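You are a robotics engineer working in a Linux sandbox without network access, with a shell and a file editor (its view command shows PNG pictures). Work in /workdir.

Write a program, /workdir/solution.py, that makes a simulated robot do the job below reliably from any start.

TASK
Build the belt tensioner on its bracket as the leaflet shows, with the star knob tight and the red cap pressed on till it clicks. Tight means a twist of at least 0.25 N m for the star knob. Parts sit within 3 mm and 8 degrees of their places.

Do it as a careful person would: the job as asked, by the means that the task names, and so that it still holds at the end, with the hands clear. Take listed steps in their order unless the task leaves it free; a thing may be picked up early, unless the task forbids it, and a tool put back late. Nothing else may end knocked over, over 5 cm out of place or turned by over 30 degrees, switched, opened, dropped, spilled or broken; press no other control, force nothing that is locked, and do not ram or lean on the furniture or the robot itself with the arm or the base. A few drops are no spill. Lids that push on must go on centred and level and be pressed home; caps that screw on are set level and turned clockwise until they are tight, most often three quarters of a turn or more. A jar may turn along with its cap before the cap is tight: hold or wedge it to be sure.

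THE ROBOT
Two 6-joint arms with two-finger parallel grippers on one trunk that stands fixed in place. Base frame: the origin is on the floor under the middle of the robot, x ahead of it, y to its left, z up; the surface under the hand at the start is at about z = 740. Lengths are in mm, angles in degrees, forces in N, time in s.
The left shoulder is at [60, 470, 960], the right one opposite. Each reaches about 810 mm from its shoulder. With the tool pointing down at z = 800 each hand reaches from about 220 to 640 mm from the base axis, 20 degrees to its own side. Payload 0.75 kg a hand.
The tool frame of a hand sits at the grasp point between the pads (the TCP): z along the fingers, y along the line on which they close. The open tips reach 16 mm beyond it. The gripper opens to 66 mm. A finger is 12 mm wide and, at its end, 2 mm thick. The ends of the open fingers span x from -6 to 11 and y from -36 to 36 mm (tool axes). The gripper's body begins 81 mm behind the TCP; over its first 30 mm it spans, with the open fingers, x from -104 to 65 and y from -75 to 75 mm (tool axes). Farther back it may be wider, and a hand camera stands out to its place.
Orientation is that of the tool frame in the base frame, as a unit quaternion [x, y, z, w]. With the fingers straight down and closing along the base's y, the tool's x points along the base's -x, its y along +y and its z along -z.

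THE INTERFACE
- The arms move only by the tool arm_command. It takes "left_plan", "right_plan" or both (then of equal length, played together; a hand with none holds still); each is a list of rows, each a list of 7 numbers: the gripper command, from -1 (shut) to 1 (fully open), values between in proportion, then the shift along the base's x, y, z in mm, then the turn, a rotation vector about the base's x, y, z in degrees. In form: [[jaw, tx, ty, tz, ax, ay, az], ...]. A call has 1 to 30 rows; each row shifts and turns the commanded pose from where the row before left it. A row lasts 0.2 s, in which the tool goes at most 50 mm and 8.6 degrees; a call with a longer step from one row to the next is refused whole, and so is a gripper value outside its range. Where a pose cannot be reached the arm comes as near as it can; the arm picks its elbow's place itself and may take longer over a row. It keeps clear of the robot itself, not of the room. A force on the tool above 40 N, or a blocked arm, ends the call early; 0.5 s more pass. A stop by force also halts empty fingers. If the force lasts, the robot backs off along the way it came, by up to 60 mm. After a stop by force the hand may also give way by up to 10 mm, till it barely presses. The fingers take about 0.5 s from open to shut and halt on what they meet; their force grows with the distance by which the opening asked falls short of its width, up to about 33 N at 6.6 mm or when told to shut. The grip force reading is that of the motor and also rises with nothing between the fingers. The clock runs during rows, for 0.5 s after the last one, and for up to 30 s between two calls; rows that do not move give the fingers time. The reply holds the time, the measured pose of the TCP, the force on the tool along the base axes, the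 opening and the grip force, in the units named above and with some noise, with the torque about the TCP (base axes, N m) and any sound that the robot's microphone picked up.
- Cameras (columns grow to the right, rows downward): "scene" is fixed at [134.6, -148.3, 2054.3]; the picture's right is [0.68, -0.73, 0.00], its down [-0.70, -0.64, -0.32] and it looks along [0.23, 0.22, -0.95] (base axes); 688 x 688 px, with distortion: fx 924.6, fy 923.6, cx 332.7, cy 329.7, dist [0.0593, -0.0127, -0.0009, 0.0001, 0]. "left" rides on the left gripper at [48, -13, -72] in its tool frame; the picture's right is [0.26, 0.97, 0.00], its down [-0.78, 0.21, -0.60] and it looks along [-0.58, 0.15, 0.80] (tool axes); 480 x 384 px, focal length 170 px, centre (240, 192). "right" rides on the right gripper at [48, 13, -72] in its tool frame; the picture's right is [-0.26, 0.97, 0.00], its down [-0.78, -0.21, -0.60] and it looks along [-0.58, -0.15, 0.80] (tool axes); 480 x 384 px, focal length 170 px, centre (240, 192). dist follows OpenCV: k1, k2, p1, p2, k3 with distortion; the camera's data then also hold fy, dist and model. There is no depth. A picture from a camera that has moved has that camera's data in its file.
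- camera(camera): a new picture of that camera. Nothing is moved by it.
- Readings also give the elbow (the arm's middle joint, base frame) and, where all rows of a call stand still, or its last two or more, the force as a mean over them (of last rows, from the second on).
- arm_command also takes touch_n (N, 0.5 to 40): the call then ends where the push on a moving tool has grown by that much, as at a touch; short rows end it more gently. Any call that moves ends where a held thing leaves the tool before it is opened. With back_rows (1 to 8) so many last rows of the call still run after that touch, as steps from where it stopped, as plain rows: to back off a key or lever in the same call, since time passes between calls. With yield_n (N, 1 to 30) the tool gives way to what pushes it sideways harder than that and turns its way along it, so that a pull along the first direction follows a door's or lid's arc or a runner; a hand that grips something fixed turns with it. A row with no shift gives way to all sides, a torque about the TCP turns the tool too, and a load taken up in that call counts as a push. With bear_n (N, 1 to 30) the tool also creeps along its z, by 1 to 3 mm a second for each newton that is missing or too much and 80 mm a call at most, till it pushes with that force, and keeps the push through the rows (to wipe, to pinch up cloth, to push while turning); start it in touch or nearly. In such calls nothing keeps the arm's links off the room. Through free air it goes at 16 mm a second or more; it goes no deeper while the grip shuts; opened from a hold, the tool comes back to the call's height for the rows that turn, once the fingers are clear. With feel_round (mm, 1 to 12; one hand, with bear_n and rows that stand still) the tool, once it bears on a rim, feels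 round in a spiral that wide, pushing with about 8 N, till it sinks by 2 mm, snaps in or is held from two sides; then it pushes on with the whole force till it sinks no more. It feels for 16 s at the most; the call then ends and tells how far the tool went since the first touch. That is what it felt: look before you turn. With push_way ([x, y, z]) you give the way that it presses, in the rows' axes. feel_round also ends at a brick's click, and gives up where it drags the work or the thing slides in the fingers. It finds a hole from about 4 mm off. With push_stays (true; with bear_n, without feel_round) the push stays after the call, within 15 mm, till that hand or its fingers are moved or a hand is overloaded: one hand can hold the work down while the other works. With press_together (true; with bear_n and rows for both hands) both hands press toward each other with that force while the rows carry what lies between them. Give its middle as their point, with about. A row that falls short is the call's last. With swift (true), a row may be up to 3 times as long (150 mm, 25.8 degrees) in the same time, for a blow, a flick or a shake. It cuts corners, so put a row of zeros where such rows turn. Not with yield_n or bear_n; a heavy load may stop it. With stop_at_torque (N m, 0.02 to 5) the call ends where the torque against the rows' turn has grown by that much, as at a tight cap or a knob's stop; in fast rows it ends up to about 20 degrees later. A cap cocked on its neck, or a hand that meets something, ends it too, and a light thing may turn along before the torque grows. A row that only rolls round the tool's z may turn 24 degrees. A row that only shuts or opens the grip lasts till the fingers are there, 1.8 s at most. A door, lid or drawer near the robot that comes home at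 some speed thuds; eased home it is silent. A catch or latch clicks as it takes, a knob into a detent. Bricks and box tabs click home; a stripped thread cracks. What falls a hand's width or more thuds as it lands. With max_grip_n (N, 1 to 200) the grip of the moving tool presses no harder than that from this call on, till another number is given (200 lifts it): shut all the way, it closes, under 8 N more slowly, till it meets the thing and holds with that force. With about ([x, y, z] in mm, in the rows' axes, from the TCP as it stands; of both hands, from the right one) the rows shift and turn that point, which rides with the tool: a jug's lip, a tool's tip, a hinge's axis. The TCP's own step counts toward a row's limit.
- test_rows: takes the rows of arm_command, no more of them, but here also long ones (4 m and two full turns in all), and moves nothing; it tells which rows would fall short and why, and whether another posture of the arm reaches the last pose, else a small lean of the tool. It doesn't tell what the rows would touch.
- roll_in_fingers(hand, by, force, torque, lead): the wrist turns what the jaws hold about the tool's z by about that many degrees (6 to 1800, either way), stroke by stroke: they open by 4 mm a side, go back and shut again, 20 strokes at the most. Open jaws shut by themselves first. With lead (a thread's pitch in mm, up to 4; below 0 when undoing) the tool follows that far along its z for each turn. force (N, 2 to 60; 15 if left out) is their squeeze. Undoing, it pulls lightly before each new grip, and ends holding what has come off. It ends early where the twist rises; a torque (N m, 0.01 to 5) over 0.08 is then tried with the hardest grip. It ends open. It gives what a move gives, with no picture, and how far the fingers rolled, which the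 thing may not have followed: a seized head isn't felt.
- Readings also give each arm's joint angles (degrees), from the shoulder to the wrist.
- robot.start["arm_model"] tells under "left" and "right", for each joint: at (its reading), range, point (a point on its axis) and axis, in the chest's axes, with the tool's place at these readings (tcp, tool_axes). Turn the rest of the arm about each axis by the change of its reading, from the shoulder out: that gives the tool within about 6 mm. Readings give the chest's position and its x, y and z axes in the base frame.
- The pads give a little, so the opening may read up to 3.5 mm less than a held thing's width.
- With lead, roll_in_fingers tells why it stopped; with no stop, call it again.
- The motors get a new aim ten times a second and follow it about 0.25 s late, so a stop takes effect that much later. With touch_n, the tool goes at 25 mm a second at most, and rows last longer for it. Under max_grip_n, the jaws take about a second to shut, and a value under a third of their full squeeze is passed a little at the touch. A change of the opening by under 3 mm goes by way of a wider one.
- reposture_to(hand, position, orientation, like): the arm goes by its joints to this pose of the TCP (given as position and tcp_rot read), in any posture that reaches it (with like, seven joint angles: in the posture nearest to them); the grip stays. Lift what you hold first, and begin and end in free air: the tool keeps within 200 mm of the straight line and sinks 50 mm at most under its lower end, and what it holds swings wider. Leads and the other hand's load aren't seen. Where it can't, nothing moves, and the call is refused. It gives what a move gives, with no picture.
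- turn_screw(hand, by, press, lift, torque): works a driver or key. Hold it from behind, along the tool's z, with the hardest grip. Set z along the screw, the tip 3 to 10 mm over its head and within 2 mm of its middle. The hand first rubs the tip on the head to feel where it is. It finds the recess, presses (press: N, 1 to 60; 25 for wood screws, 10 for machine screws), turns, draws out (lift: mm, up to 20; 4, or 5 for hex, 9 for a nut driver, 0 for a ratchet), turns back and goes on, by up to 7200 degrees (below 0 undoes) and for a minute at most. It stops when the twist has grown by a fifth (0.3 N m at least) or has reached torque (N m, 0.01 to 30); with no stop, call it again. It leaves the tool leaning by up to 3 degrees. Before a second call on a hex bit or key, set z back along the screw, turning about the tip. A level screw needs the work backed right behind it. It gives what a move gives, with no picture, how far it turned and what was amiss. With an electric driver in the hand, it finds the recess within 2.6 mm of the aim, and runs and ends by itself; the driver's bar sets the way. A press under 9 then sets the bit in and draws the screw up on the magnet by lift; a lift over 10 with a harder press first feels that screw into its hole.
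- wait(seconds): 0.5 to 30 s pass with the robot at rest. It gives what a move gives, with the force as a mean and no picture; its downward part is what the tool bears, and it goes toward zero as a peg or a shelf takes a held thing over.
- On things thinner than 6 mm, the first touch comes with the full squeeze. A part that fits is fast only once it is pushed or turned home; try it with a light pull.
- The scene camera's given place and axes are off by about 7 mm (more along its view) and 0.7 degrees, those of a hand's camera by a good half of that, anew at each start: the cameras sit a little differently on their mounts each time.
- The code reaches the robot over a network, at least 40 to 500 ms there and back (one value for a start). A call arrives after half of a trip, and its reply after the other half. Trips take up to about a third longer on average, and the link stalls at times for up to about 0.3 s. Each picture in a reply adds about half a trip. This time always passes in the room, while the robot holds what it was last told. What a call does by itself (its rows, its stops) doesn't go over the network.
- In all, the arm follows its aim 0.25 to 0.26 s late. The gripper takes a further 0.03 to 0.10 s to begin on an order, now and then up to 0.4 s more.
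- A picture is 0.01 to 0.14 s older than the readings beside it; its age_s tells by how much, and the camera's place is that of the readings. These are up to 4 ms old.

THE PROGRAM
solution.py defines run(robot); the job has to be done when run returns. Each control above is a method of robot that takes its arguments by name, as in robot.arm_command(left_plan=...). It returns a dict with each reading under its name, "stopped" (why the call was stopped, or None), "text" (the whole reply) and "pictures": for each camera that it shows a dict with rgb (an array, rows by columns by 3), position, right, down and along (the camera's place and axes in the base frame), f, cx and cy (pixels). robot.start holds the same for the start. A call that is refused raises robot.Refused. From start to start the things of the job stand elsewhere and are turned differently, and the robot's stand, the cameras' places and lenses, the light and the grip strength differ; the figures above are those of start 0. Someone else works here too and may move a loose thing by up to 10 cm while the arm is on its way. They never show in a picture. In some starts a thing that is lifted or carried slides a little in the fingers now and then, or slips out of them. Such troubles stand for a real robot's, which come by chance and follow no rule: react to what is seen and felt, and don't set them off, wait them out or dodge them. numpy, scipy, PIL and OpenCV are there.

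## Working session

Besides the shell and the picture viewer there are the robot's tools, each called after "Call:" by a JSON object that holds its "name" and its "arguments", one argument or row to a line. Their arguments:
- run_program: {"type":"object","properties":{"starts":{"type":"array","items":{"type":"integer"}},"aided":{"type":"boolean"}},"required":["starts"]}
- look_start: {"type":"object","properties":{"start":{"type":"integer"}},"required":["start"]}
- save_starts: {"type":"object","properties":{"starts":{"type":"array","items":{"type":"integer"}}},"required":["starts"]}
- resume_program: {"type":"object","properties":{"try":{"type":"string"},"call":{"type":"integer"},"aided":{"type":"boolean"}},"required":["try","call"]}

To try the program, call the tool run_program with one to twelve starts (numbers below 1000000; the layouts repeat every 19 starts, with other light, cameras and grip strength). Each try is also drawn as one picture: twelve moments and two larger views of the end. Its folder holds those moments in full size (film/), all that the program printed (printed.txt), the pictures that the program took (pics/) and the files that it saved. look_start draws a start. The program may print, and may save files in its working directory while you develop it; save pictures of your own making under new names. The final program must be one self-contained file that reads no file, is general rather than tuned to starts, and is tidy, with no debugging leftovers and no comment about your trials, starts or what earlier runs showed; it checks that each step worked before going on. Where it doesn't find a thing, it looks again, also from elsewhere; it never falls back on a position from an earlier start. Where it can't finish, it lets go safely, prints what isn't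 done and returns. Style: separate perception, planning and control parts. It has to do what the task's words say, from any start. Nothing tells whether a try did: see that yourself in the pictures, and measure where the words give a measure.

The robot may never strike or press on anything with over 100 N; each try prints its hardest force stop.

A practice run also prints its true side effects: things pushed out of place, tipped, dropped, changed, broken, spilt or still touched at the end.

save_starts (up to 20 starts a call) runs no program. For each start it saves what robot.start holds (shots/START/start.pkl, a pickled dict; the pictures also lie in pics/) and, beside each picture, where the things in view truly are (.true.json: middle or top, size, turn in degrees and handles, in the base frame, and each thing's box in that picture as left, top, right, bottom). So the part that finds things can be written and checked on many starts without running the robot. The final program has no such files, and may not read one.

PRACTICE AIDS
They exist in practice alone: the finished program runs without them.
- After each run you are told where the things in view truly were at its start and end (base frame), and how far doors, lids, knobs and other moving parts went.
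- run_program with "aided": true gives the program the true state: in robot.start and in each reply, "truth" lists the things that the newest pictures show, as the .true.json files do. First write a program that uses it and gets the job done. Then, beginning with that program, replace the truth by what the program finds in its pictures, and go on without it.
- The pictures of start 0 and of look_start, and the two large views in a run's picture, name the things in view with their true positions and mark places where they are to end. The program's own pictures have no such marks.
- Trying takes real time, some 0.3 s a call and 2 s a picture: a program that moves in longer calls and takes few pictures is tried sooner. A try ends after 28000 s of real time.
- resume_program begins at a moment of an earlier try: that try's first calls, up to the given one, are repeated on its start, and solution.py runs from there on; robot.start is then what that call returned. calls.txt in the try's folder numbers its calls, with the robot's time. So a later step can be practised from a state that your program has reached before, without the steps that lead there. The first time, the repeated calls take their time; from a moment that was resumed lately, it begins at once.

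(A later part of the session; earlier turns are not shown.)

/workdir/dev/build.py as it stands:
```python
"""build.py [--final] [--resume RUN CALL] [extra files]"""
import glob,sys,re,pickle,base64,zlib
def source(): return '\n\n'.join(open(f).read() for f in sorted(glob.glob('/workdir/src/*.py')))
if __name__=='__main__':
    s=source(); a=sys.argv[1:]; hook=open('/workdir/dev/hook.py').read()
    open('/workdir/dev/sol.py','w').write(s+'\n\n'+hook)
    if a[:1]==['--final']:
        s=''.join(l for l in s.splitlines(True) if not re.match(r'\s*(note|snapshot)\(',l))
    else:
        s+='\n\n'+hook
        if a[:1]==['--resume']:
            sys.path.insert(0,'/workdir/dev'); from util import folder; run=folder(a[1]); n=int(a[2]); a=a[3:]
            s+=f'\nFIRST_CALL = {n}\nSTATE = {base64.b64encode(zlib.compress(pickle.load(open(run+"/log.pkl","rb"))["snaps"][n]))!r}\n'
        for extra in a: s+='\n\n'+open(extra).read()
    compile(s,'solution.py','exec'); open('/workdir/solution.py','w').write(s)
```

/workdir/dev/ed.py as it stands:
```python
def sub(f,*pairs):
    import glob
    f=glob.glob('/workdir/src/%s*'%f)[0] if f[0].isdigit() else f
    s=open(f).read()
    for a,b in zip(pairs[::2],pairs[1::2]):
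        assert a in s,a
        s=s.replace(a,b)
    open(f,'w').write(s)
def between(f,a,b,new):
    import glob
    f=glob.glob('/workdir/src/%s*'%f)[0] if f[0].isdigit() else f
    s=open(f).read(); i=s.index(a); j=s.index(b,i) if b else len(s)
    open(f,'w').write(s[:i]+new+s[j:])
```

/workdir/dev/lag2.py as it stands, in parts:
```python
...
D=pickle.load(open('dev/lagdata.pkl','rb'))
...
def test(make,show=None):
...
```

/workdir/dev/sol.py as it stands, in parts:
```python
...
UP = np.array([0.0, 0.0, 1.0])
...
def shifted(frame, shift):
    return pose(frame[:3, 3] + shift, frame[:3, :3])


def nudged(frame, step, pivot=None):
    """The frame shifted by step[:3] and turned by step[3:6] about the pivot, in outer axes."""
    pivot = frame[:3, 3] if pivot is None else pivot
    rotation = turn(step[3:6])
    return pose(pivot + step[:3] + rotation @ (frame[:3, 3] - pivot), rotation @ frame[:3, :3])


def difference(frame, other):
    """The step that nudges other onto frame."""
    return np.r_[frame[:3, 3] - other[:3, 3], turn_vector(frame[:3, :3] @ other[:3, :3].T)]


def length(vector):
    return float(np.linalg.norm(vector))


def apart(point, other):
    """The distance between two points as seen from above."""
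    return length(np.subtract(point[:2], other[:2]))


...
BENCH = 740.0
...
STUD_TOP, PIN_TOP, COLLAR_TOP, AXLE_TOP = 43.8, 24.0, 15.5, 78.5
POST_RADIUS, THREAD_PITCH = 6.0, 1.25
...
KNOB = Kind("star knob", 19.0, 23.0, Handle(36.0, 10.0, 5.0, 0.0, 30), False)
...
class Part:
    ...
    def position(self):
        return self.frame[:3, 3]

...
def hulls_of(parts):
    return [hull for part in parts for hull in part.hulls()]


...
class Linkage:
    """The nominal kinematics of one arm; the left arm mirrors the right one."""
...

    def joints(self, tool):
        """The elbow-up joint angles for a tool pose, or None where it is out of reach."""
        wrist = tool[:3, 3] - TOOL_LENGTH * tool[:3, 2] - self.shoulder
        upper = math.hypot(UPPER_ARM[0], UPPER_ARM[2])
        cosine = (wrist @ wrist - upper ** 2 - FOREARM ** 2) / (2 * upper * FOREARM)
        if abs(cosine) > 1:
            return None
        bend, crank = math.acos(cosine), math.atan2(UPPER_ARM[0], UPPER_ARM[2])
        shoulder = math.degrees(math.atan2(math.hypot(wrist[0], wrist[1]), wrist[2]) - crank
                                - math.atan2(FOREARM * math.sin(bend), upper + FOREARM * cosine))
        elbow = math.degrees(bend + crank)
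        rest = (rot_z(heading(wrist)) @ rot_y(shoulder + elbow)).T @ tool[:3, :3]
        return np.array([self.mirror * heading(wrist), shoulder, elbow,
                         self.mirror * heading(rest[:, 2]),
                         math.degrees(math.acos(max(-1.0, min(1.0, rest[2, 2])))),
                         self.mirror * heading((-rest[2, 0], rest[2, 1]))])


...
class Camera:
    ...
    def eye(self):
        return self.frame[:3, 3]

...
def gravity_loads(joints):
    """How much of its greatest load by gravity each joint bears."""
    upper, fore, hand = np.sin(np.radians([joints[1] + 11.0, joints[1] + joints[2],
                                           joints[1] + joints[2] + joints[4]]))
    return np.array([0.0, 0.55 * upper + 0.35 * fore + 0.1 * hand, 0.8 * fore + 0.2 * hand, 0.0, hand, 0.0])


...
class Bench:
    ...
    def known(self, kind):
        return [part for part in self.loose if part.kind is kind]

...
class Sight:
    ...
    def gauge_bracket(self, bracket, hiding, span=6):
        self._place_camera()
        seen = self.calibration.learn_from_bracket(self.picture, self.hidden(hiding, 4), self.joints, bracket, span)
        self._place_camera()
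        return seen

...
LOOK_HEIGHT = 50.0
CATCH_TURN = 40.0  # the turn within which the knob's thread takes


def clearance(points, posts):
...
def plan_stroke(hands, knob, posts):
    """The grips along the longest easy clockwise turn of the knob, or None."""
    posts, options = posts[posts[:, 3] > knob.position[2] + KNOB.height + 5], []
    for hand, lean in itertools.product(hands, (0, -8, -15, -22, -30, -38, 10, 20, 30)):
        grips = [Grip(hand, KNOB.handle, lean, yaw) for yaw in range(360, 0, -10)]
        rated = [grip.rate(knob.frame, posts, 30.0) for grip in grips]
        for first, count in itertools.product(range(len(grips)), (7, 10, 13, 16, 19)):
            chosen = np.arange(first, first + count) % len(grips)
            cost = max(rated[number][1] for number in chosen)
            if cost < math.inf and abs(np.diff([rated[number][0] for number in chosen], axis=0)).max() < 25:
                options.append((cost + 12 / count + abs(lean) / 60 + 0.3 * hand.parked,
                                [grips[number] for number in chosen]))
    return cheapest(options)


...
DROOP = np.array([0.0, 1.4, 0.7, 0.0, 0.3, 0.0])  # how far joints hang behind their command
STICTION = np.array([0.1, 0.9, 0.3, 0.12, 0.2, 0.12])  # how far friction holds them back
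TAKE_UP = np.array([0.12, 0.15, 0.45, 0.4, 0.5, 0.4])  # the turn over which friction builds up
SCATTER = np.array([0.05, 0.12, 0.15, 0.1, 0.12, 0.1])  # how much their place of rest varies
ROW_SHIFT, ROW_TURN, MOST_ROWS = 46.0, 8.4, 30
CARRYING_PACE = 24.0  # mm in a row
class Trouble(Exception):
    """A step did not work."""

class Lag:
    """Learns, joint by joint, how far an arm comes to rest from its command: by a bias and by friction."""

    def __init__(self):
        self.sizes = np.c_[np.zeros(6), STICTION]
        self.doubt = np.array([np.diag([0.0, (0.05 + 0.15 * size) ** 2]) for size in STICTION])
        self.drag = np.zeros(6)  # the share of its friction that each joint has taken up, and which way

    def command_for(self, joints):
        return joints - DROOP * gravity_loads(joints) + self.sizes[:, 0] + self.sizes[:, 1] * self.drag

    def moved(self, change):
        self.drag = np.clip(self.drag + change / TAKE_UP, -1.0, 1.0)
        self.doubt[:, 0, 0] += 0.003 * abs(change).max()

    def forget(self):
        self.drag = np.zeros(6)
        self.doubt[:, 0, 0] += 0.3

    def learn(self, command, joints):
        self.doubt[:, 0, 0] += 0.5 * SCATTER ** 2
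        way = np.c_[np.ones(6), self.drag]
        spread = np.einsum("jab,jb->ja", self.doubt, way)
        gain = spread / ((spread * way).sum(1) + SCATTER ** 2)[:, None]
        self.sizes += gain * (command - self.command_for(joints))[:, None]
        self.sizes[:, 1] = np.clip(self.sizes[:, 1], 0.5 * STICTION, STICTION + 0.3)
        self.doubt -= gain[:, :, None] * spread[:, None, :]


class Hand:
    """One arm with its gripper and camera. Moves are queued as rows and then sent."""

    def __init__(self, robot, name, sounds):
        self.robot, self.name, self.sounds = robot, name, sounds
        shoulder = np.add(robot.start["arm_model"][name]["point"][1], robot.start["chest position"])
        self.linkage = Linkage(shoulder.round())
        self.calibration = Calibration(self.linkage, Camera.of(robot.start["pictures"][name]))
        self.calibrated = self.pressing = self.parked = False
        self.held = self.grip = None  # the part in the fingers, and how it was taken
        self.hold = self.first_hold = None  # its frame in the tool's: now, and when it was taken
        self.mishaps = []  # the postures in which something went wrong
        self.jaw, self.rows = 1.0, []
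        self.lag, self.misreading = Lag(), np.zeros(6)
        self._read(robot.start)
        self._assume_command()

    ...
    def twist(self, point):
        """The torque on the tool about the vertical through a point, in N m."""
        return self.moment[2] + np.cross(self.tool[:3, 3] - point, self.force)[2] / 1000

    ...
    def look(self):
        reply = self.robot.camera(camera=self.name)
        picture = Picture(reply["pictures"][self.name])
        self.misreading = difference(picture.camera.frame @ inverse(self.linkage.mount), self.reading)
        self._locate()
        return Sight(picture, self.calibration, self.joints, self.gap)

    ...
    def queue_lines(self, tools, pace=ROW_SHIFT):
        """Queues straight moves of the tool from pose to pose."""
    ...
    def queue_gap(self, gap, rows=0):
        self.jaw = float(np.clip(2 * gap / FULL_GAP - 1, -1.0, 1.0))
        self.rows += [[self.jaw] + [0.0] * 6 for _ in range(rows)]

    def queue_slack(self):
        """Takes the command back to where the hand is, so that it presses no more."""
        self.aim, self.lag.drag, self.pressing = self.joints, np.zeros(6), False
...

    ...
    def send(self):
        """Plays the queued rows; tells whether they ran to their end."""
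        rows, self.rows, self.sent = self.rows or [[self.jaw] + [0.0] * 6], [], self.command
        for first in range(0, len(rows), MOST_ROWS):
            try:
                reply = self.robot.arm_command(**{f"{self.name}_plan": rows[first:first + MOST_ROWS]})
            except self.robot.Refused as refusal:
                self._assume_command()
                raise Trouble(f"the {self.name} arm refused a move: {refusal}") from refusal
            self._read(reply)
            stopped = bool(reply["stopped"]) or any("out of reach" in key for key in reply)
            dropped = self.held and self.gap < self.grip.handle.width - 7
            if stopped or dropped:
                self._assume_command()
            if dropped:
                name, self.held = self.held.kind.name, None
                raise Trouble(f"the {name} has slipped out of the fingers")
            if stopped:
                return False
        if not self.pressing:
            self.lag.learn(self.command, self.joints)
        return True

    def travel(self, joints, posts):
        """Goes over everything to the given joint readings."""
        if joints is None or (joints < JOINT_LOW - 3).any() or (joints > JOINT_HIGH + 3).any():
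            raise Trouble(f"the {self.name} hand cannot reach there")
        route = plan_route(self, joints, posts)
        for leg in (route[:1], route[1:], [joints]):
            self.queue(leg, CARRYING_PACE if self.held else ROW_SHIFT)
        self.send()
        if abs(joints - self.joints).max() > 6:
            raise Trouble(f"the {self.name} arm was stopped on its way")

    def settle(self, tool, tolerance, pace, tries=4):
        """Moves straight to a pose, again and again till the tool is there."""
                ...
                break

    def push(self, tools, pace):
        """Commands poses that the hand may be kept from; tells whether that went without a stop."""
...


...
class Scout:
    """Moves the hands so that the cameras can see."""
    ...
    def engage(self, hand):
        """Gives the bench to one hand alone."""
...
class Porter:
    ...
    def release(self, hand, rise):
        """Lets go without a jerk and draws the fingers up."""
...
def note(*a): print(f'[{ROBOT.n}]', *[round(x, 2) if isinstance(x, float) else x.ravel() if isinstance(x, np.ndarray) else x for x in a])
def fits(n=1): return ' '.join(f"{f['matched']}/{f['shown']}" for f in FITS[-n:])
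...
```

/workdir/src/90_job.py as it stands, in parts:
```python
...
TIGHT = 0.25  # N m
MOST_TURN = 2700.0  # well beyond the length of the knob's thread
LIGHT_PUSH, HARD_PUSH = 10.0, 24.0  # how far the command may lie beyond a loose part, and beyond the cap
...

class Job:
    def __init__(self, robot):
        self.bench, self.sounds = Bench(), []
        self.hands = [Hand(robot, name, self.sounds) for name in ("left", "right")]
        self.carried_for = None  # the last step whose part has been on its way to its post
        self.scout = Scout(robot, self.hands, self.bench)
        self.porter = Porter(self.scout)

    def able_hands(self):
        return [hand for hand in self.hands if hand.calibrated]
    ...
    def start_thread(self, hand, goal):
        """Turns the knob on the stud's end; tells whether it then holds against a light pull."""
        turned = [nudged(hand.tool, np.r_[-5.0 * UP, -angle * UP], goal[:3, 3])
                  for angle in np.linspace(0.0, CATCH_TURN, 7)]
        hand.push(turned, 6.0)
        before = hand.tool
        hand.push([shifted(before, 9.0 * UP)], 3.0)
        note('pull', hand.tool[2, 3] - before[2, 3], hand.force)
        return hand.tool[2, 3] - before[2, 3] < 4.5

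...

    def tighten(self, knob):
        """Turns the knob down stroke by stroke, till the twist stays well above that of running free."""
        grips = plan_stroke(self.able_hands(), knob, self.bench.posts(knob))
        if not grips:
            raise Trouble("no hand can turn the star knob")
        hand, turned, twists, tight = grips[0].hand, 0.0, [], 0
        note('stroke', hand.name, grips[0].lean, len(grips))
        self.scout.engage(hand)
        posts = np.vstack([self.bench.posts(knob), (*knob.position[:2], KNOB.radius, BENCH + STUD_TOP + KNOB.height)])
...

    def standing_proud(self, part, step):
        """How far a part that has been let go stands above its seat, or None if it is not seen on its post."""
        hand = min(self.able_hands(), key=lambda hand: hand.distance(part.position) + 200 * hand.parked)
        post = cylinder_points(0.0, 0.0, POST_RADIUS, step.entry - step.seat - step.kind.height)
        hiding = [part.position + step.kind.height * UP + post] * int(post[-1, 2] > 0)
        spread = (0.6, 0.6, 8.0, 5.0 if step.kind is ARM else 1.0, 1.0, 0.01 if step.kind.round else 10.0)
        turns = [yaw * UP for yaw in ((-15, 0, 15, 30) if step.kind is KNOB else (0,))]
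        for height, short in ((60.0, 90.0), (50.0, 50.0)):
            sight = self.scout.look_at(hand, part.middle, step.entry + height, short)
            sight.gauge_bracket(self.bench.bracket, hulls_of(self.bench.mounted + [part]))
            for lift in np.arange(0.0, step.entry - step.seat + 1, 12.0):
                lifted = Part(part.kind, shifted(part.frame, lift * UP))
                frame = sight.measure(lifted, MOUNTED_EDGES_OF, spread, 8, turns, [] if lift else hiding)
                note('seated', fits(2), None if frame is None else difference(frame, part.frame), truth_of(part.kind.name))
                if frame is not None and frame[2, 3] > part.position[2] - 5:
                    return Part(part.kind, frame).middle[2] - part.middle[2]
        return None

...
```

```bash
cd /workdir && python3 - <<'E'
import sys; sys.path.insert(0,'dev')
from ed import *
between('70','class Lag:','class Hand:','''class Lag:
    """Learns how far an arm comes to rest from its command.

    That is by the friction of each joint, and by an offset of the commanded pose, of which only
    the changes are known.
    """
    OFFSET, FRICTION = slice(0, 6), slice(6, 12)

    def __init__(self, linkage):
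        self.linkage = linkage
        self.sizes = np.r_[np.zeros(6), STICTION]
        self.doubt = np.diag(np.r_[np.zeros(6), 0.05 + 0.15 * STICTION] ** 2)
        self.drag = np.zeros(6)  # the share of its friction that each joint has taken up, and which way

    def _effects(self, joints):
        return np.c_[np.linalg.pinv(self.linkage.rates(joints), 1e-3), np.diag(self.drag)]

    def command_for(self, joints):
        return joints - DROOP * gravity_loads(joints) + self._effects(joints) @ self.sizes

    def moved(self, change):
        self.drag = np.clip(self.drag + change / TAKE_UP, -1.0, 1.0)

    def forget(self):
        self.drag = np.zeros(6)
        self.sizes[self.OFFSET] = 0.0
        self.doubt[self.OFFSET, self.OFFSET] += np.diag((12 * WANDER) ** 2)

    def learn(self, command, joints):
        self.doubt[self.OFFSET, self.OFFSET] += np.diag(WANDER ** 2)
        effects = self._effects(joints)
        gain = self.doubt @ effects.T @ np.linalg.inv(effects @ self.doubt @ effects.T + np.diag(SCATTER ** 2))
        self.sizes += gain @ (command - self.command_for(joints))
        self.sizes[self.FRICTION] = np.clip(self.sizes[self.FRICTION], 0.5 * STICTION, STICTION + 0.3)
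        self.doubt -= gain @ effects @ self.doubt


''')
sub('70','ROW_SHIFT, ROW_TURN, MOST_ROWS','WANDER = np.array([0.5, 0.5, 0.8, 0.08, 0.08, 0.08])  # how much the tool\'s offset changes from move to move\nROW_SHIFT, ROW_TURN, MOST_ROWS','Lag(), np','Lag(self.linkage), np')
sub('30','''    def joints(self, tool):''','''    def rates(self, joints):
        """How the tool shifts (in base axes) and turns (in its own) for a degree of each joint."""
        tool = self.tool(joints)
        rates = np.array([difference(self.tool(joints + step), tool) for step in 0.1 * np.eye(6)]).T / 0.1
        return np.vstack([rates[:3], tool[:3, :3].T @ rates[3:]])

    def joints(self, tool):''')
E
python3 dev/build.py; cat > dev/lag3.py <<'E'
from lag2 import *
for w in [(0.5,0.5,0.8,.08,.08,.08),(0.3,0.3,0.5,.04,.04,.04),(0.7,0.7,1.2,.1,.1,.1)]:
    sol.WANDER[:]=w
    print(w,test(Lag))
l=Linkage((60,-470,960))
for j in [(30,69,24,0,13,0),(30,69,21,0,10,0),(30,69,15,0,5,0),(0,-10,100,0,90,0),(0,-50,150,0,13,0)]: print(np.linalg.svd(l.rates(np.array(j,float)))[1])
import time;t=time.time()
for i in range(100): Lag(l).command_for(np.array(j,float))
print((time.time()-t)*10,'ms')
E
python3 dev/lag3.py
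```

```text
(0.5, 0.5, 0.8, 0.08, 0.08, 0.08) [1.34 2.69 4.22] [1.35 3.36 6.49] [0.38 0.68 1.01] | [1.34 3.12 5.38] [1.07 3.47 5.44] [0.35 0.66 0.96]
(0.3, 0.3, 0.5, 0.04, 0.04, 0.04) [1.31 2.83 4.49] [1.37 3.4  6.61] [0.38 0.67 1.03] | [1.34 3.05 5.13] [1.08 3.36 5.02] [0.33 0.63 0.93]
(0.7, 0.7, 1.2, 0.1, 0.1, 0.1) [1.34 2.68 4.19] [1.3  3.33 6.55] [0.38 0.68 1.  ] | [1.36 3.16 5.65] [1.1  3.49 5.45] [0.35 0.66 0.96]
[16.73 13.9   1.41  1.36  0.27  0.12]
[16.83 13.98  1.41  1.14  0.25  0.09]
[16.95 13.99  1.41  0.85  0.13  0.05]
[7.79 6.46 5.06 1.24 0.71 0.67]
[10.49  5.18  2.94  1.43  0.6   0.06]
0.6526350975036621 ms
```

```bash
cd /workdir && python3 - <<'E'
import sys; sys.path.insert(0,'dev')
from ed import *
between('70','class Lag:','class Hand:','''class Lag:
    """Learns how far an arm comes to rest from its command.

    Rows only shift the commanded pose, so that has to be estimated too, along with each joint's friction.
    """

    def __init__(self, linkage):
        self.linkage, self.friction = linkage, STICTION
        self.doubt = np.diag(np.r_[np.zeros(6), 0.05 + 0.15 * STICTION] ** 2)  # of the pose, then of the friction
        self.drag = np.zeros(6)  # the share of its friction that each joint has taken up, and which way

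    def command_for(self, joints):
        return joints - DROOP * gravity_loads(joints) + self.friction * self.drag

    def moved(self, change):
        self.drag = np.clip(self.drag + change / TAKE_UP, -1.0, 1.0)

    def forget(self):
        self.drag = np.zeros(6)
        self.doubt[:6, :6] += np.diag((12 * WANDER) ** 2)

    def learn(self, command, joints):
        """Takes in where a command has left the arm; gives a better estimate of that command."""
        self.doubt[:6, :6] += np.diag(WANDER ** 2)
        effects = np.c_[np.linalg.pinv(self.linkage.rates(joints)), np.diag(self.drag)]
        gain = self.doubt @ effects.T @ np.linalg.inv(effects @ self.doubt @ effects.T + np.diag(SCATTER ** 2))
        change = gain @ (command - self.command_for(joints))
        self.friction = np.clip(self.friction + change[6:], 0.5 * STICTION, STICTION + 0.3)
        self.doubt -= gain @ effects @ self.doubt
        return command - effects[:, :6] @ change[:6]


''')
sub('70',"# how much the tool's offset changes from move to move","# how much the commanded pose seems to shift in a move",
'''            self.lag.learn(self.command, self.joints)''','''            self.command = self.sent = self.lag.learn(self.command, self.joints)''',
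'''        if abs(joints - self.joints).max() > 6:
''','''        off = difference(self.calibration.tool(joints), self.tool)
        if length(off[:3]) > 30 or length(off[3:]) > 6:
''')
E
python3 dev/build.py; cat > dev/lag3.py <<'E'
from lag2 import *
E=[]
for key,(sh,seq) in D.items():
    link=Linkage(sh); lag=Lag(link); last=None; prev=None
    for e in seq:
        if e[0]=='reset': lag.forget(); prev=None; fresh=True; continue
        _,n,c,drag,j,aim=e
        est=c if prev is None else link.joints(nudged(link.tool(est),difference(link.tool(c),link.tool(prev))))
        prev=c; far=0 if last is None else abs(aim-last).max(); lag.drag=drag; last=j
        if e[0]=='L':
            d=difference(link.tool(lag.command_for(j)),link.tool(est))
            if not fresh: E.append((far,length(d[:2]),abs(d[2]),length(d[3:])))
            est=lag.learn(est,j); fresh=False
E=np.array(E)
print(' | '.join(' '.join(str(np.percentile(E[m,k],[50,90,99]).round(2)) for k in (1,2,3)) for m in (E[:,0]<8,E[:,0]>=8)))
E
python3 dev/lag3.py
```

```text
[1.34 2.71 4.34] [1.34 3.32 6.49] [0.38 0.67 1.01] | [1.34 3.12 5.41] [1.07 3.48 5.44] [0.35 0.66 0.96]
```

```bash
cd /workdir && python3 - <<'E'
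import sys; sys.path.insert(0,'dev')
from ed import *
sub('90','''class Job:
''','''class Thread:
    """How far the knob has been turned down the stud, and the twists that this took."""

    def __init__(self):
        self.turned, self.twists = 0.0, []

    @property
    def height(self):
        return BENCH + STUD_TOP - 0.5 - THREAD_PITCH * self.turned / 360

    def _loads(self):
        """The twists beyond that of running free."""
        return np.array(self.twists) - min(0.1, np.median(self.twists[:5] or [0.0]))

    def runs_free(self, further):
        return self.turned + further < FREE_TURN and (self._loads()[-1:] < TIGHT / 2).all()

    def is_tight(self):
        """Whether more than one twist has passed the measure, by a fair margin in all."""
        margins = np.maximum(self._loads() - TIGHT, 0.0)
        return np.count_nonzero(margins) > 1 and margins.sum() > TIGHT / 2


class Job:
''','''MOST_TURN = 2700.0  # well beyond the length of the knob's thread''','''FREE_TURN, MOST_TURN = 1400.0, 2700.0  # a little short of the length of the knob's thread, and well beyond it''',
'''        self.scout = Scout(robot''','''        self.thread = Thread()
        self.scout = Scout(robot''',
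'''        before = hand.tool
        hand.push([shifted(before, 9.0 * UP)], 3.0)''','''        before, self.thread = hand.tool, Thread()
        hand.push([shifted(before, 9.0 * UP)], 3.0)''')
between('90','    def tighten(','    def standing_proud','''    def stroke(self, hand, knob, tools):
        """Turns the knob along the poses till it is tight or the fingers slide; gives the poses passed."""
        thread, piece = self.thread, len(tools) if self.thread.runs_free(STROKE_STEP * len(tools)) else 3
        hand.settle(tools[0], 2.5, 10.0, 2)
        hand.queue_gap(0.0, 2)
        for first in range(1, len(tools), piece):
            passed = tools[:first + piece]
            hand.push(passed[first:], ROW_SHIFT)
            note('turned', thread.turned + STROKE_STEP * (len(passed) - first), hand.twist(knob.position), hand.gap, hand.force, difference(hand.tool, passed[-1]))
            if hand.gap < KNOB.handle.width - 7:
                raise Trouble("the star knob is not between the fingers")
            thread.turned += STROKE_STEP * (len(passed) - first)
            thread.twists.append(hand.twist(knob.position))
            if thread.is_tight() or apart(hand.tool[:3, 3], passed[-1][:3, 3]) > 4:
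                break
        return passed

    def tighten(self, knob):
        """Turns the knob down stroke by stroke."""
        grips = plan_stroke(self.able_hands(), knob, self.bench.posts(knob))
        if not grips:
            raise Trouble("no hand can turn the star knob")
        hand, thread, passed = grips[0].hand, self.thread, []
        note('stroke', hand.name, grips[0].lean, len(grips))
        self.scout.engage(hand)
        posts = np.vstack([self.bench.posts(knob), (*knob.position[:2], KNOB.radius, BENCH + STUD_TOP + KNOB.height)])
        hand.travel(hand.calibration.joints(shifted(grips[0].tool(knob.frame), 30.0 * UP)), posts)
        hand.look().gauge_bracket(self.bench.bracket, hulls_of(self.bench.mounted + [knob]))
        note('bracket', fits())
        while not thread.is_tight() and thread.turned < MOST_TURN:
            proud = max(0.0, thread.height - knob.position[2])
            deeper = min(4.0, max(0.0, thread.turned - 1900.0) / 100)
            hand.queue_slack()
            hand.queue_gap(KNOB.handle.width + 15.0, 2)
            hand.queue_lines(passed[::-1])
            passed = self.stroke(hand, knob, [shifted(grip.tool(knob.frame), (proud - deeper) * UP) for grip in grips])
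        self.porter.release(hand, 30.0)
        if not thread.is_tight():
            raise Trouble("the star knob does not get tight")

''')
sub('60','''CATCH_TURN = 40.0  # the turn within which the knob's thread takes
''','''CATCH_TURN = 40.0  # the turn within which the knob's thread takes
STROKE_STEP = 10  # the turn from one pose of a stroke to the next
''','range(360, 0, -10)','range(360, 0, -STROKE_STEP)')
E
grep -n "Thread()" src/90_job.py
```

```text
40:        self.thread = Thread()
95:        before, self.thread = hand.tool, Thread()
```

```bash
cd /workdir && python3 - <<'E'
import sys; sys.path.insert(0,'dev')
from ed import *
between('90','    def stroke(','    def tighten','''    def stroke(self, hand, knob, tools):
        """Turns the knob along the poses till it is tight or the fingers slide; gives the poses passed."""
        thread = self.thread
        piece = len(tools) if thread.runs_free(STROKE_STEP * len(tools)) else 3
        hand.settle(tools[0], 2.5, 10.0, 2)
        hand.queue_gap(0.0, 2)
        for first in range(1, len(tools), piece):
            passed = tools[:first + piece]
            hand.push(passed[first:], ROW_SHIFT)
            thread.turned += STROKE_STEP * (len(passed) - first)
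            note('turned', thread.turned, hand.twist(knob.position), hand.gap, hand.force, difference(hand.tool, passed[-1]))
            if hand.gap < KNOB.handle.width - 7:
                raise Trouble("the star knob is not between the fingers")
            thread.twists.append(hand.twist(knob.position))
            if thread.is_tight() or apart(hand.tool[:3, 3], passed[-1][:3, 3]) > 4:
                break
        return passed

''')
sub('90','''        if not thread.is_tight():
''','''        if not thread.is_tight():
            self.thread = Thread()
''')
E
python3 dev/build.py; sed -n 14,40p runs/035_start47/printed.txt | cut -c1-230; grep -n -B8 -A4 "force on the tool passed" runs/035_start209/printed.txt | cut -c1-200
```

```text
== call 31 real 128s: flanged bush
[31] plan flanged bush left (36, 168, array([529.38,  -6.88, 750.  ]), np.float64(0.35))
[34] locate flanged bush 91/91 [683.18 141.52 739.3 ] [ 18.92 -16.25  -0.26  -0.02  -0.04   0.  ] [([695.0, 125.0, 750.0], [740.0, 759.0], 90.0, 0)]
[34] plan flanged bush left (40, 168, array([529.38,  -6.88, 750.  ]), np.float64(3.31))
[36] locate flanged bush 88/88 [702.1  125.27 739.04] [ 0.25  0.15  0.15  0.02 -0.03 -0.  ] [([695.0, 125.0, 750.0], [740.0, 759.0], 90.0, 0)]
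[40] at grip [ 2.58  1.56  2.65  0.   -0.35  0.23]
[41] closed 19.1 25.1 [ 1.68  0.93  0.97 -0.04 -0.36  0.32]
[43] hold 61/61 19.1 [-0.61 -0.15  0.45 -0.33  0.68 -0.  ]
[45] bracket 148/148 [ 0.27 -0.25 -0.01]
[45] hold 61/61 19.1 [-0.74 -0.08 -0.09 -0.21  0.96 -0.  ]
[48] bracket 146/146 [0.15 0.08 0.35]
[48] hold 60/60 19.1 [-0.71 -0.06 -0.1  -0.2   0.88 -0.  ]
[48] off [ 0.82 -0.42 41.74 -0.08 -0.07 -0.15]
== call 48 real 203s: aligned
[49] down 33.74 [ 0.63 -1.91 35.7 ] [-5.5, 5.6, 2.5]
[50] down 27.7 [ 1.81 -3.42 33.58] [-1.9, 0.6, 5.6]
[51] down 25.58 [-0.36 -1.41 29.09] [4.3, -6.2, -0.6]
[52] down 21.09 [-0.03 -1.16 23.44] [0.2, -1.3, 1.5]
[53] down 9.44 [ 0.1  -0.77 13.65] [-0.7, -1.1, 2.5]
[54] down -0.35 [ 0.09 -0.63  3.73] [-0.2, 0.6, 2.9]
[55] down -4.5 [ 0.13 -0.9   1.87] [-2.6, 2.1, 5.1]
[56] down -4.5 [ 0.22 -0.89  1.86] [-2.5, 3.0, 5.8]
[59] seated 204/208 44/52 [ 0.35 -0.09 -0.09 -1.01 -0.64 -0.  ] [([520.0, -5.0, 760.0], [750.0, 769.0], 83.0, 0)]
== call 59 real 251s: tensioner arm
[59] plan tensioner arm left (21, 0, array([315.,  54., 740.]), np.float64(2.33))
[61] locate tensioner arm 179/179 [483.34 361.66 740.  ] [-4.26  0.62 -1.45 -0.14  0.3  -0.06] [([429.0, 374.0, 771.0], [740.0, 803.0], 167.0, 0)]
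[61] plan tensioner arm left (21, 0, array([315.,  54., 740.]), np.float64(2.33))
75-[104] closed 35.0 32.7 [ 1.21 -1.74 -0.33 -0.32 -0.15 -0.41]
76-[106] hold 68/68 35.0 [ 0.18  0.05  0.83  0.88 -0.2   0.18]
77-[108] bracket 129/129 [-0.07  0.14  0.19]
78-[108] hold 67/69 35.0 [ 0.21  0.03  0.73  0.8  -0.24  0.17]
79-[110] bracket 134/134 [-0.02  0.07  0.04]
80-[110] hold 65/68 35.0 [ 0.21  0.03  0.7   0.83 -0.22  0.03]
81-[110] off [-0.61 -0.55 13.34 -0.04  0.36 -0.24]
82-== call 110 real 405s: aligned
83:  ! 111 arm_command {'stopped': 'stopped in row 4 (left hand): the force on the tool passed its limit at 40 N (the readings are from after the stop); the commanded pose is now the measured one', 's
84-[111] down -0.46 [ 0.11 -0.25  1.98] [-4.5, 4.0, 0.0]
85-[112] down -4.5 [ 0.43 -0.29  1.87] [-6.5, 3.3, 13.2]
86-[114] pull 0.61 [13.5, -9.2, -15.6]
87-== call 115 real 418s: tighten
```

Call:
{"name": "run_program", "arguments": {
  "starts": [210,300,301,302,303,304,305,306,307,308,309,310],
  "aided": true
}}

```text
start 210: the program ran to its end; ended at 2 s after 1 calls; force stops 0; side effects: none; picture: runs/036_start210/film.png
truly, at the start (base frame, mm): flanged bush middle [392.0, 263.0, 750.0], turned 119.0 degrees; tensioner arm middle [573.0, 404.0, 771.0], turned 45.0 degrees; clamp washer middle [676.0, 212.0, 744.0], turned -52.0 degrees; axle spacer middle [370.0, -147.0, 745.0], turned 133.0 degrees; sealed bearing middle [434.0, -57.0, 745.0], turned -134.0 degrees; flanged idler middle [600.0, -150.0, 755.0], turned -53.0 degrees; sealed bearing middle [398.0, 165.0, 745.0], turned 81.0 degrees; star knob middle [552.0, 307.0, 752.0], turned 164.0 degrees; retaining cap middle [610.0, 95.0, 747.0], turned -53.0 degrees
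truly, at the end (base frame, mm): flanged bush middle [392.0, 263.0, 750.0], turned 119.0 degrees; tensioner arm middle [573.0, 404.0, 771.0], turned 45.0 degrees; clamp washer middle [676.0, 212.0, 744.0], turned -52.0 degrees; axle spacer middle [370.0, -147.0, 745.0], turned 133.0 degrees; sealed bearing middle [434.0, -57.0, 745.0], turned -134.0 degrees; flanged idler middle [600.0, -150.0, 755.0], turned -53.0 degrees; sealed bearing middle [398.0, 165.0, 745.0], turned 81.0 degrees; star knob middle [552.0, 307.0, 752.0], turned 164.0 degrees; retaining cap middle [610.0, 95.0, 747.0], turned -53.0 degrees

start 300: the program ran to its end; ended at 3 s after 1 calls; force stops 0; side effects: none; picture: runs/036_start300/film.png
truly, at the start (base frame, mm): flanged bush middle [690.0, 228.0, 750.0], turned -147.0 degrees; tensioner arm middle [515.0, 336.0, 771.0], turned -133.0 degrees; clamp washer middle [621.0, 89.0, 744.0], turned 130.0 degrees; axle spacer middle [441.0, -52.0, 745.0], turned -100.0 degrees; sealed bearing middle [518.0, -27.0, 745.0], turned 173.0 degrees; flanged idler middle [553.0, -192.0, 755.0], turned 96.0 degrees; sealed bearing middle [375.0, -148.0, 745.0], turned 86.0 degrees; star knob middle [301.0, 289.0, 752.0], turned -42.0 degrees; retaining cap middle [394.0, 90.0, 747.0], turned -113.0 degrees
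truly, at the end (base frame, mm): flanged bush middle [690.0, 228.0, 750.0], turned -147.0 degrees; tensioner arm middle [515.0, 336.0, 771.0], turned -133.0 degrees; clamp washer middle [621.0, 89.0, 744.0], turned 130.0 degrees; axle spacer middle [441.0, -52.0, 745.0], turned -100.0 degrees; sealed bearing middle [518.0, -27.0, 745.0], turned 173.0 degrees; flanged idler middle [553.0, -192.0, 755.0], turned 96.0 degrees; sealed bearing middle [375.0, -148.0, 745.0], turned 86.0 degrees; star knob middle [301.0, 289.0, 752.0], turned -42.0 degrees; retaining cap middle [394.0, 90.0, 747.0], turned -113.0 degrees

start 301: the program ran to its end; ended at 3 s after 1 calls; force stops 0; side effects: none; picture: runs/036_start301/film.png
truly, at the start (base frame, mm): flanged bush middle [429.0, 233.0, 750.0], turned -119.0 degrees; tensioner arm middle [531.0, 424.0, 771.0], turned 115.0 degrees; clamp washer middle [627.0, 206.0, 744.0], turned 93.0 degrees; axle spacer middle [617.0, -33.0, 745.0], turned 138.0 degrees; sealed bearing middle [500.0, -130.0, 745.0], turned 176.0 degrees; flanged idler middle [511.0, -11.0, 755.0], turned 102.0 degrees; sealed bearing middle [308.0, 33.0, 745.0], turned 103.0 degrees; star knob middle [323.0, 347.0, 752.0], turned -39.0 degrees; retaining cap middle [431.0, -244.0, 747.0], turned 155.0 degrees
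truly, at the end (base frame, mm): flanged bush middle [429.0, 233.0, 750.0], turned -119.0 degrees; tensioner arm middle [531.0, 424.0, 771.0], turned 115.0 degrees; clamp washer middle [627.0, 206.0, 744.0], turned 93.0 degrees; axle spacer middle [617.0, -33.0, 745.0], turned 138.0 degrees; sealed bearing middle [500.0, -130.0, 745.0], turned 176.0 degrees; flanged idler middle [511.0, -11.0, 755.0], turned 102.0 degrees; sealed bearing middle [308.0, 33.0, 745.0], turned 103.0 degrees; star knob middle [323.0, 347.0, 752.0], turned -39.0 degrees; retaining cap middle [431.0, -244.0, 747.0], turned 155.0 degrees

start 302: the program ran to its end; ended at 3 s after 1 calls; force stops 0; side effects: none; picture: runs/036_start302/film.png
truly, at the start (base frame, mm): flanged bush middle [391.0, 30.0, 750.0], turned -101.0 degrees; tensioner arm middle [605.0, 277.0, 771.0], turned -48.0 degrees; clamp washer middle [453.0, 312.0, 744.0], turned -128.0 degrees; axle spacer middle [501.0, -17.0, 745.0], turned 89.0 degrees; sealed bearing middle [518.0, -79.0, 745.0], turned -177.0 degrees; flanged idler middle [634.0, 137.0, 755.0], turned -147.0 degrees; sealed bearing middle [436.0, -82.0, 745.0], turned 112.0 degrees; star knob middle [724.0, 343.0, 752.0], turned 129.0 degrees; retaining cap middle [516.0, 250.0, 747.0], turned -47.0 degrees
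truly, at the end (base frame, mm): flanged bush middle [391.0, 30.0, 750.0], turned -101.0 degrees; tensioner arm middle [605.0, 277.0, 771.0], turned -48.0 degrees; clamp washer middle [453.0, 312.0, 744.0], turned -128.0 degrees; axle spacer middle [501.0, -17.0, 745.0], turned 89.0 degrees; sealed bearing middle [518.0, -79.0, 745.0], turned -177.0 degrees; flanged idler middle [634.0, 137.0, 755.0], turned -147.0 degrees; sealed bearing middle [436.0, -82.0, 745.0], turned 112.0 degrees; star knob middle [724.0, 343.0, 752.0], turned 129.0 degrees; retaining cap middle [516.0, 250.0, 747.0], turned -47.0 degrees

start 303: the program ran to its end; ended at 3 s after 1 calls; force stops 0; side effects: none; picture: runs/036_start303/film.png
truly, at the start (base frame, mm): flanged bush middle [619.0, 60.0, 750.0], turned 160.0 degrees; tensioner arm middle [375.0, 363.0, 771.0], turned 53.0 degrees; clamp washer middle [642.0, 179.0, 744.0], turned -2.0 degrees; axle spacer middle [632.0, 258.0, 745.0], turned 56.0 degrees; sealed bearing middle [437.0, -45.0, 745.0], turned 107.0 degrees; flanged idler middle [316.0, -49.0, 755.0], turned 104.0 degrees; sealed bearing middle [573.0, -240.0, 745.0], turned 40.0 degrees; star knob middle [618.0, 315.0, 752.0], turned 86.0 degrees; retaining cap middle [376.0, 193.0, 747.0], turned -41.0 degrees
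truly, at the end (base frame, mm): flanged bush middle [619.0, 60.0, 750.0], turned 160.0 degrees; tensioner arm middle [375.0, 363.0, 771.0], turned 53.0 degrees; clamp washer middle [642.0, 179.0, 744.0], turned -2.0 degrees; axle spacer middle [632.0, 258.0, 745.0], turned 56.0 degrees; sealed bearing middle [437.0, -45.0, 745.0], turned 107.0 degrees; flanged idler middle [316.0, -49.0, 755.0], turned 104.0 degrees; sealed bearing middle [573.0, -240.0, 745.0], turned 40.0 degrees; star knob middle [618.0, 315.0, 752.0], turned 86.0 degrees; retaining cap middle [376.0, 193.0, 747.0], turned -41.0 degrees

start 304: the program ran to its end; ended at 3 s after 1 calls; force stops 0; side effects: none; picture: runs/036_start304/film.png
truly, at the start (base frame, mm): flanged bush middle [408.0, 126.0, 750.0], turned 137.0 degrees; tensioner arm middle [625.0, 157.0, 771.0], turned -90.0 degrees; clamp washer middle [480.0, 419.0, 744.0], turned 0.0 degrees; axle spacer middle [456.0, -21.0, 745.0], turned -93.0 degrees; sealed bearing middle [433.0, 35.0, 745.0], turned -161.0 degrees; flanged idler middle [611.0, 4.0, 755.0], turned -109.0 degrees; sealed bearing middle [503.0, -132.0, 745.0], turned 87.0 degrees; star knob middle [336.0, 283.0, 752.0], turned 171.0 degrees; retaining cap middle [383.0, -249.0, 747.0], turned 125.0 degrees
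truly, at the end (base frame, mm): flanged bush middle [408.0, 126.0, 750.0], turned 137.0 degrees; tensioner arm middle [625.0, 157.0, 771.0], turned -90.0 degrees; clamp washer middle [480.0, 419.0, 744.0], turned 0.0 degrees; axle spacer middle [456.0, -21.0, 745.0], turned -93.0 degrees; sealed bearing middle [433.0, 35.0, 745.0], turned -161.0 degrees; flanged idler middle [611.0, 4.0, 755.0], turned -109.0 degrees; sealed bearing middle [503.0, -132.0, 745.0], turned 87.0 degrees; star knob middle [336.0, 283.0, 752.0], turned 171.0 degrees; retaining cap middle [383.0, -249.0, 747.0], turned 125.0 degrees

start 305: the program ran to its end; ended at 2 s after 1 calls; force stops 0; side effects: none; picture: runs/036_start305/film.png
truly, at the start (base frame, mm): flanged bush middle [392.0, 263.0, 750.0], turned 119.0 degrees; tensioner arm middle [573.0, 404.0, 771.0], turned 45.0 degrees; clamp washer middle [676.0, 212.0, 744.0], turned -52.0 degrees; axle spacer middle [370.0, -147.0, 745.0], turned 133.0 degrees; sealed bearing middle [434.0, -57.0, 745.0], turned -134.0 degrees; flanged idler middle [600.0, -150.0, 755.0], turned -53.0 degrees; sealed bearing middle [398.0, 165.0, 745.0], turned 81.0 degrees; star knob middle [552.0, 307.0, 752.0], turned 164.0 degrees; retaining cap middle [610.0, 95.0, 747.0], turned -53.0 degrees
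truly, at the end (base frame, mm): flanged bush middle [392.0, 263.0, 750.0], turned 119.0 degrees; tensioner arm middle [573.0, 404.0, 771.0], turned 45.0 degrees; clamp washer middle [676.0, 212.0, 744.0], turned -52.0 degrees; axle spacer middle [370.0, -147.0, 745.0], turned 133.0 degrees; sealed bearing middle [434.0, -57.0, 745.0], turned -134.0 degrees; flanged idler middle [600.0, -150.0, 755.0], turned -53.0 degrees; sealed bearing middle [398.0, 165.0, 745.0], turned 81.0 degrees; star knob middle [552.0, 307.0, 752.0], turned 164.0 degrees; retaining cap middle [610.0, 95.0, 747.0], turned -53.0 degrees

start 306: the program ran to its end; ended at 2 s after 1 calls; force stops 0; side effects: none; picture: runs/036_start306/film.png
truly, at the start (base frame, mm): flanged bush middle [552.0, 210.0, 750.0], turned 112.0 degrees; tensioner arm middle [314.0, 172.0, 771.0], turned -37.0 degrees; clamp washer middle [371.0, 42.0, 744.0], turned -58.0 degrees; axle spacer middle [676.0, -377.0, 745.0], turned -65.0 degrees; sealed bearing middle [706.0, 253.0, 745.0], turned -31.0 degrees; flanged idler middle [588.0, -218.0, 755.0], turned 9.0 degrees; sealed bearing middle [588.0, -290.0, 745.0], turned 142.0 degrees; retaining cap middle [481.0, 70.0, 747.0], turned 145.0 degrees
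truly, at the end (base frame, mm): flanged bush middle [552.0, 210.0, 750.0], turned 112.0 degrees; tensioner arm middle [314.0, 172.0, 771.0], turned -37.0 degrees; clamp washer middle [371.0, 42.0, 744.0], turned -58.0 degrees; axle spacer middle [676.0, -377.0, 745.0], turned -65.0 degrees; sealed bearing middle [706.0, 253.0, 745.0], turned -31.0 degrees; flanged idler middle [588.0, -218.0, 755.0], turned 9.0 degrees; sealed bearing middle [588.0, -290.0, 745.0], turned 142.0 degrees; star knob middle [508.0, 511.0, 752.0], turned 52.0 degrees; retaining cap middle [481.0, 70.0, 747.0], turned 145.0 degrees

start 307: the program ran to its end; ended at 3 s after 1 calls; force stops 0; side effects: none; picture: runs/036_start307/film.png
truly, at the start (base frame, mm): flanged bush middle [539.0, 254.0, 750.0], turned 109.0 degrees; tensioner arm middle [300.0, 23.0, 771.0], turned -75.0 degrees; clamp washer middle [648.0, 330.0, 744.0], turned 171.0 degrees; axle spacer middle [615.0, 17.0, 745.0], turned 33.0 degrees; sealed bearing middle [389.0, -412.0, 745.0], turned 61.0 degrees; flanged idler middle [498.0, -267.0, 755.0], turned 161.0 degrees; sealed bearing middle [268.0, -195.0, 745.0], turned -43.0 degrees; star knob middle [421.0, 20.0, 752.0], turned -79.0 degrees; retaining cap middle [357.0, -211.0, 747.0], turned 32.0 degrees
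truly, at the end (base frame, mm): flanged bush middle [539.0, 254.0, 750.0], turned 109.0 degrees; tensioner arm middle [300.0, 23.0, 771.0], turned -75.0 degrees; clamp washer middle [648.0, 330.0, 744.0], turned 171.0 degrees; axle spacer middle [615.0, 17.0, 745.0], turned 33.0 degrees; sealed bearing middle [389.0, -412.0, 745.0], turned 61.0 degrees; flanged idler middle [498.0, -267.0, 755.0], turned 161.0 degrees; sealed bearing middle [268.0, -195.0, 745.0], turned -43.0 degrees; star knob middle [421.0, 20.0, 752.0], turned -79.0 degrees; retaining cap middle [357.0, -211.0, 747.0], turned 32.0 degrees

start 308: the program ran to its end; ended at 3 s after 1 calls; force stops 0; side effects: none; picture: runs/036_start308/film.png
truly, at the start (base frame, mm): flanged bush middle [303.0, 228.0, 750.0], turned -19.0 degrees; tensioner arm middle [472.0, 72.0, 771.0], turned -133.0 degrees; clamp washer middle [610.0, 310.0, 744.0], turned 77.0 degrees; axle spacer middle [385.0, -104.0, 745.0], turned 165.0 degrees; sealed bearing middle [584.0, -274.0, 745.0], turned -41.0 degrees; flanged idler middle [729.0, -351.0, 755.0], turned -129.0 degrees; sealed bearing middle [372.0, -194.0, 745.0], turned 35.0 degrees; star knob middle [458.0, 203.0, 752.0], turned -65.0 degrees; retaining cap middle [666.0, -171.0, 747.0], turned -81.0 degrees
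truly, at the end (base frame, mm): flanged bush middle [303.0, 228.0, 750.0], turned -19.0 degrees; tensioner arm middle [472.0, 72.0, 771.0], turned -133.0 degrees; clamp washer middle [610.0, 310.0, 744.0], turned 77.0 degrees; axle spacer middle [385.0, -104.0, 745.0], turned 165.0 degrees; sealed bearing middle [584.0, -274.0, 745.0], turned -41.0 degrees; flanged idler middle [729.0, -351.0, 755.0], turned -129.0 degrees; sealed bearing middle [372.0, -194.0, 745.0], turned 35.0 degrees; star knob middle [458.0, 203.0, 752.0], turned -65.0 degrees; retaining cap middle [666.0, -171.0, 747.0], turned -81.0 degrees

start 309: the program ran to its end; ended at 2 s after 1 calls; force stops 0; side effects: none; picture: runs/036_start309/film.png
truly, at the start (base frame, mm): flanged bush middle [688.0, 314.0, 750.0], turned -124.0 degrees; tensioner arm middle [382.0, 380.0, 771.0], turned 73.0 degrees; clamp washer middle [471.0, 231.0, 744.0], turned -52.0 degrees; axle spacer middle [549.0, 187.0, 745.0], turned -106.0 degrees; sealed bearing middle [534.0, -163.0, 745.0], turned 146.0 degrees; flanged idler middle [611.0, -96.0, 755.0], turned 64.0 degrees; sealed bearing middle [447.0, -253.0, 745.0], turned 129.0 degrees; star knob middle [574.0, 253.0, 752.0], turned 70.0 degrees; retaining cap middle [429.0, 78.0, 747.0], turned -59.0 degrees
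truly, at the end (base frame, mm): flanged bush middle [688.0, 314.0, 750.0], turned -124.0 degrees; tensioner arm middle [382.0, 380.0, 771.0], turned 73.0 degrees; clamp washer middle [471.0, 231.0, 744.0], turned -52.0 degrees; axle spacer middle [549.0, 187.0, 745.0], turned -106.0 degrees; sealed bearing middle [534.0, -163.0, 745.0], turned 146.0 degrees; flanged idler middle [611.0, -96.0, 755.0], turned 64.0 degrees; sealed bearing middle [447.0, -253.0, 745.0], turned 129.0 degrees; star knob middle [574.0, 253.0, 752.0], turned 70.0 degrees; retaining cap middle [429.0, 78.0, 747.0], turned -59.0 degrees

start 310: the program ran to its end; ended at 3 s after 1 calls; force stops 0; side effects: none; picture: runs/036_start310/film.png
truly, at the start (base frame, mm): flanged bush middle [431.0, 98.0, 750.0], turned -78.0 degrees; tensioner arm middle [459.0, 399.0, 771.0], turned -162.0 degrees; clamp washer middle [398.0, -95.0, 744.0], turned -137.0 degrees; axle spacer middle [543.0, -358.0, 745.0], turned 70.0 degrees; sealed bearing middle [574.0, -183.0, 745.0], turned 125.0 degrees; flanged idler middle [613.0, -311.0, 755.0], turned -44.0 degrees; sealed bearing middle [440.0, -360.0, 745.0], turned 167.0 degrees; star knob middle [572.0, 62.0, 752.0], turned 51.0 degrees; retaining cap middle [316.0, -182.0, 747.0], turned -50.0 degrees
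truly, at the end (base frame, mm): flanged bush middle [431.0, 98.0, 750.0], turned -78.0 degrees; tensioner arm middle [459.0, 399.0, 771.0], turned -162.0 degrees; clamp washer middle [398.0, -95.0, 744.0], turned -137.0 degrees; axle spacer middle [543.0, -358.0, 745.0], turned 70.0 degrees; sealed bearing middle [574.0, -183.0, 745.0], turned 125.0 degrees; flanged idler middle [613.0, -311.0, 755.0], turned -44.0 degrees; sealed bearing middle [440.0, -360.0, 745.0], turned 167.0 degrees; star knob middle [572.0, 62.0, 752.0], turned 51.0 degrees; retaining cap middle [316.0, -182.0, 747.0], turned -50.0 degrees
```

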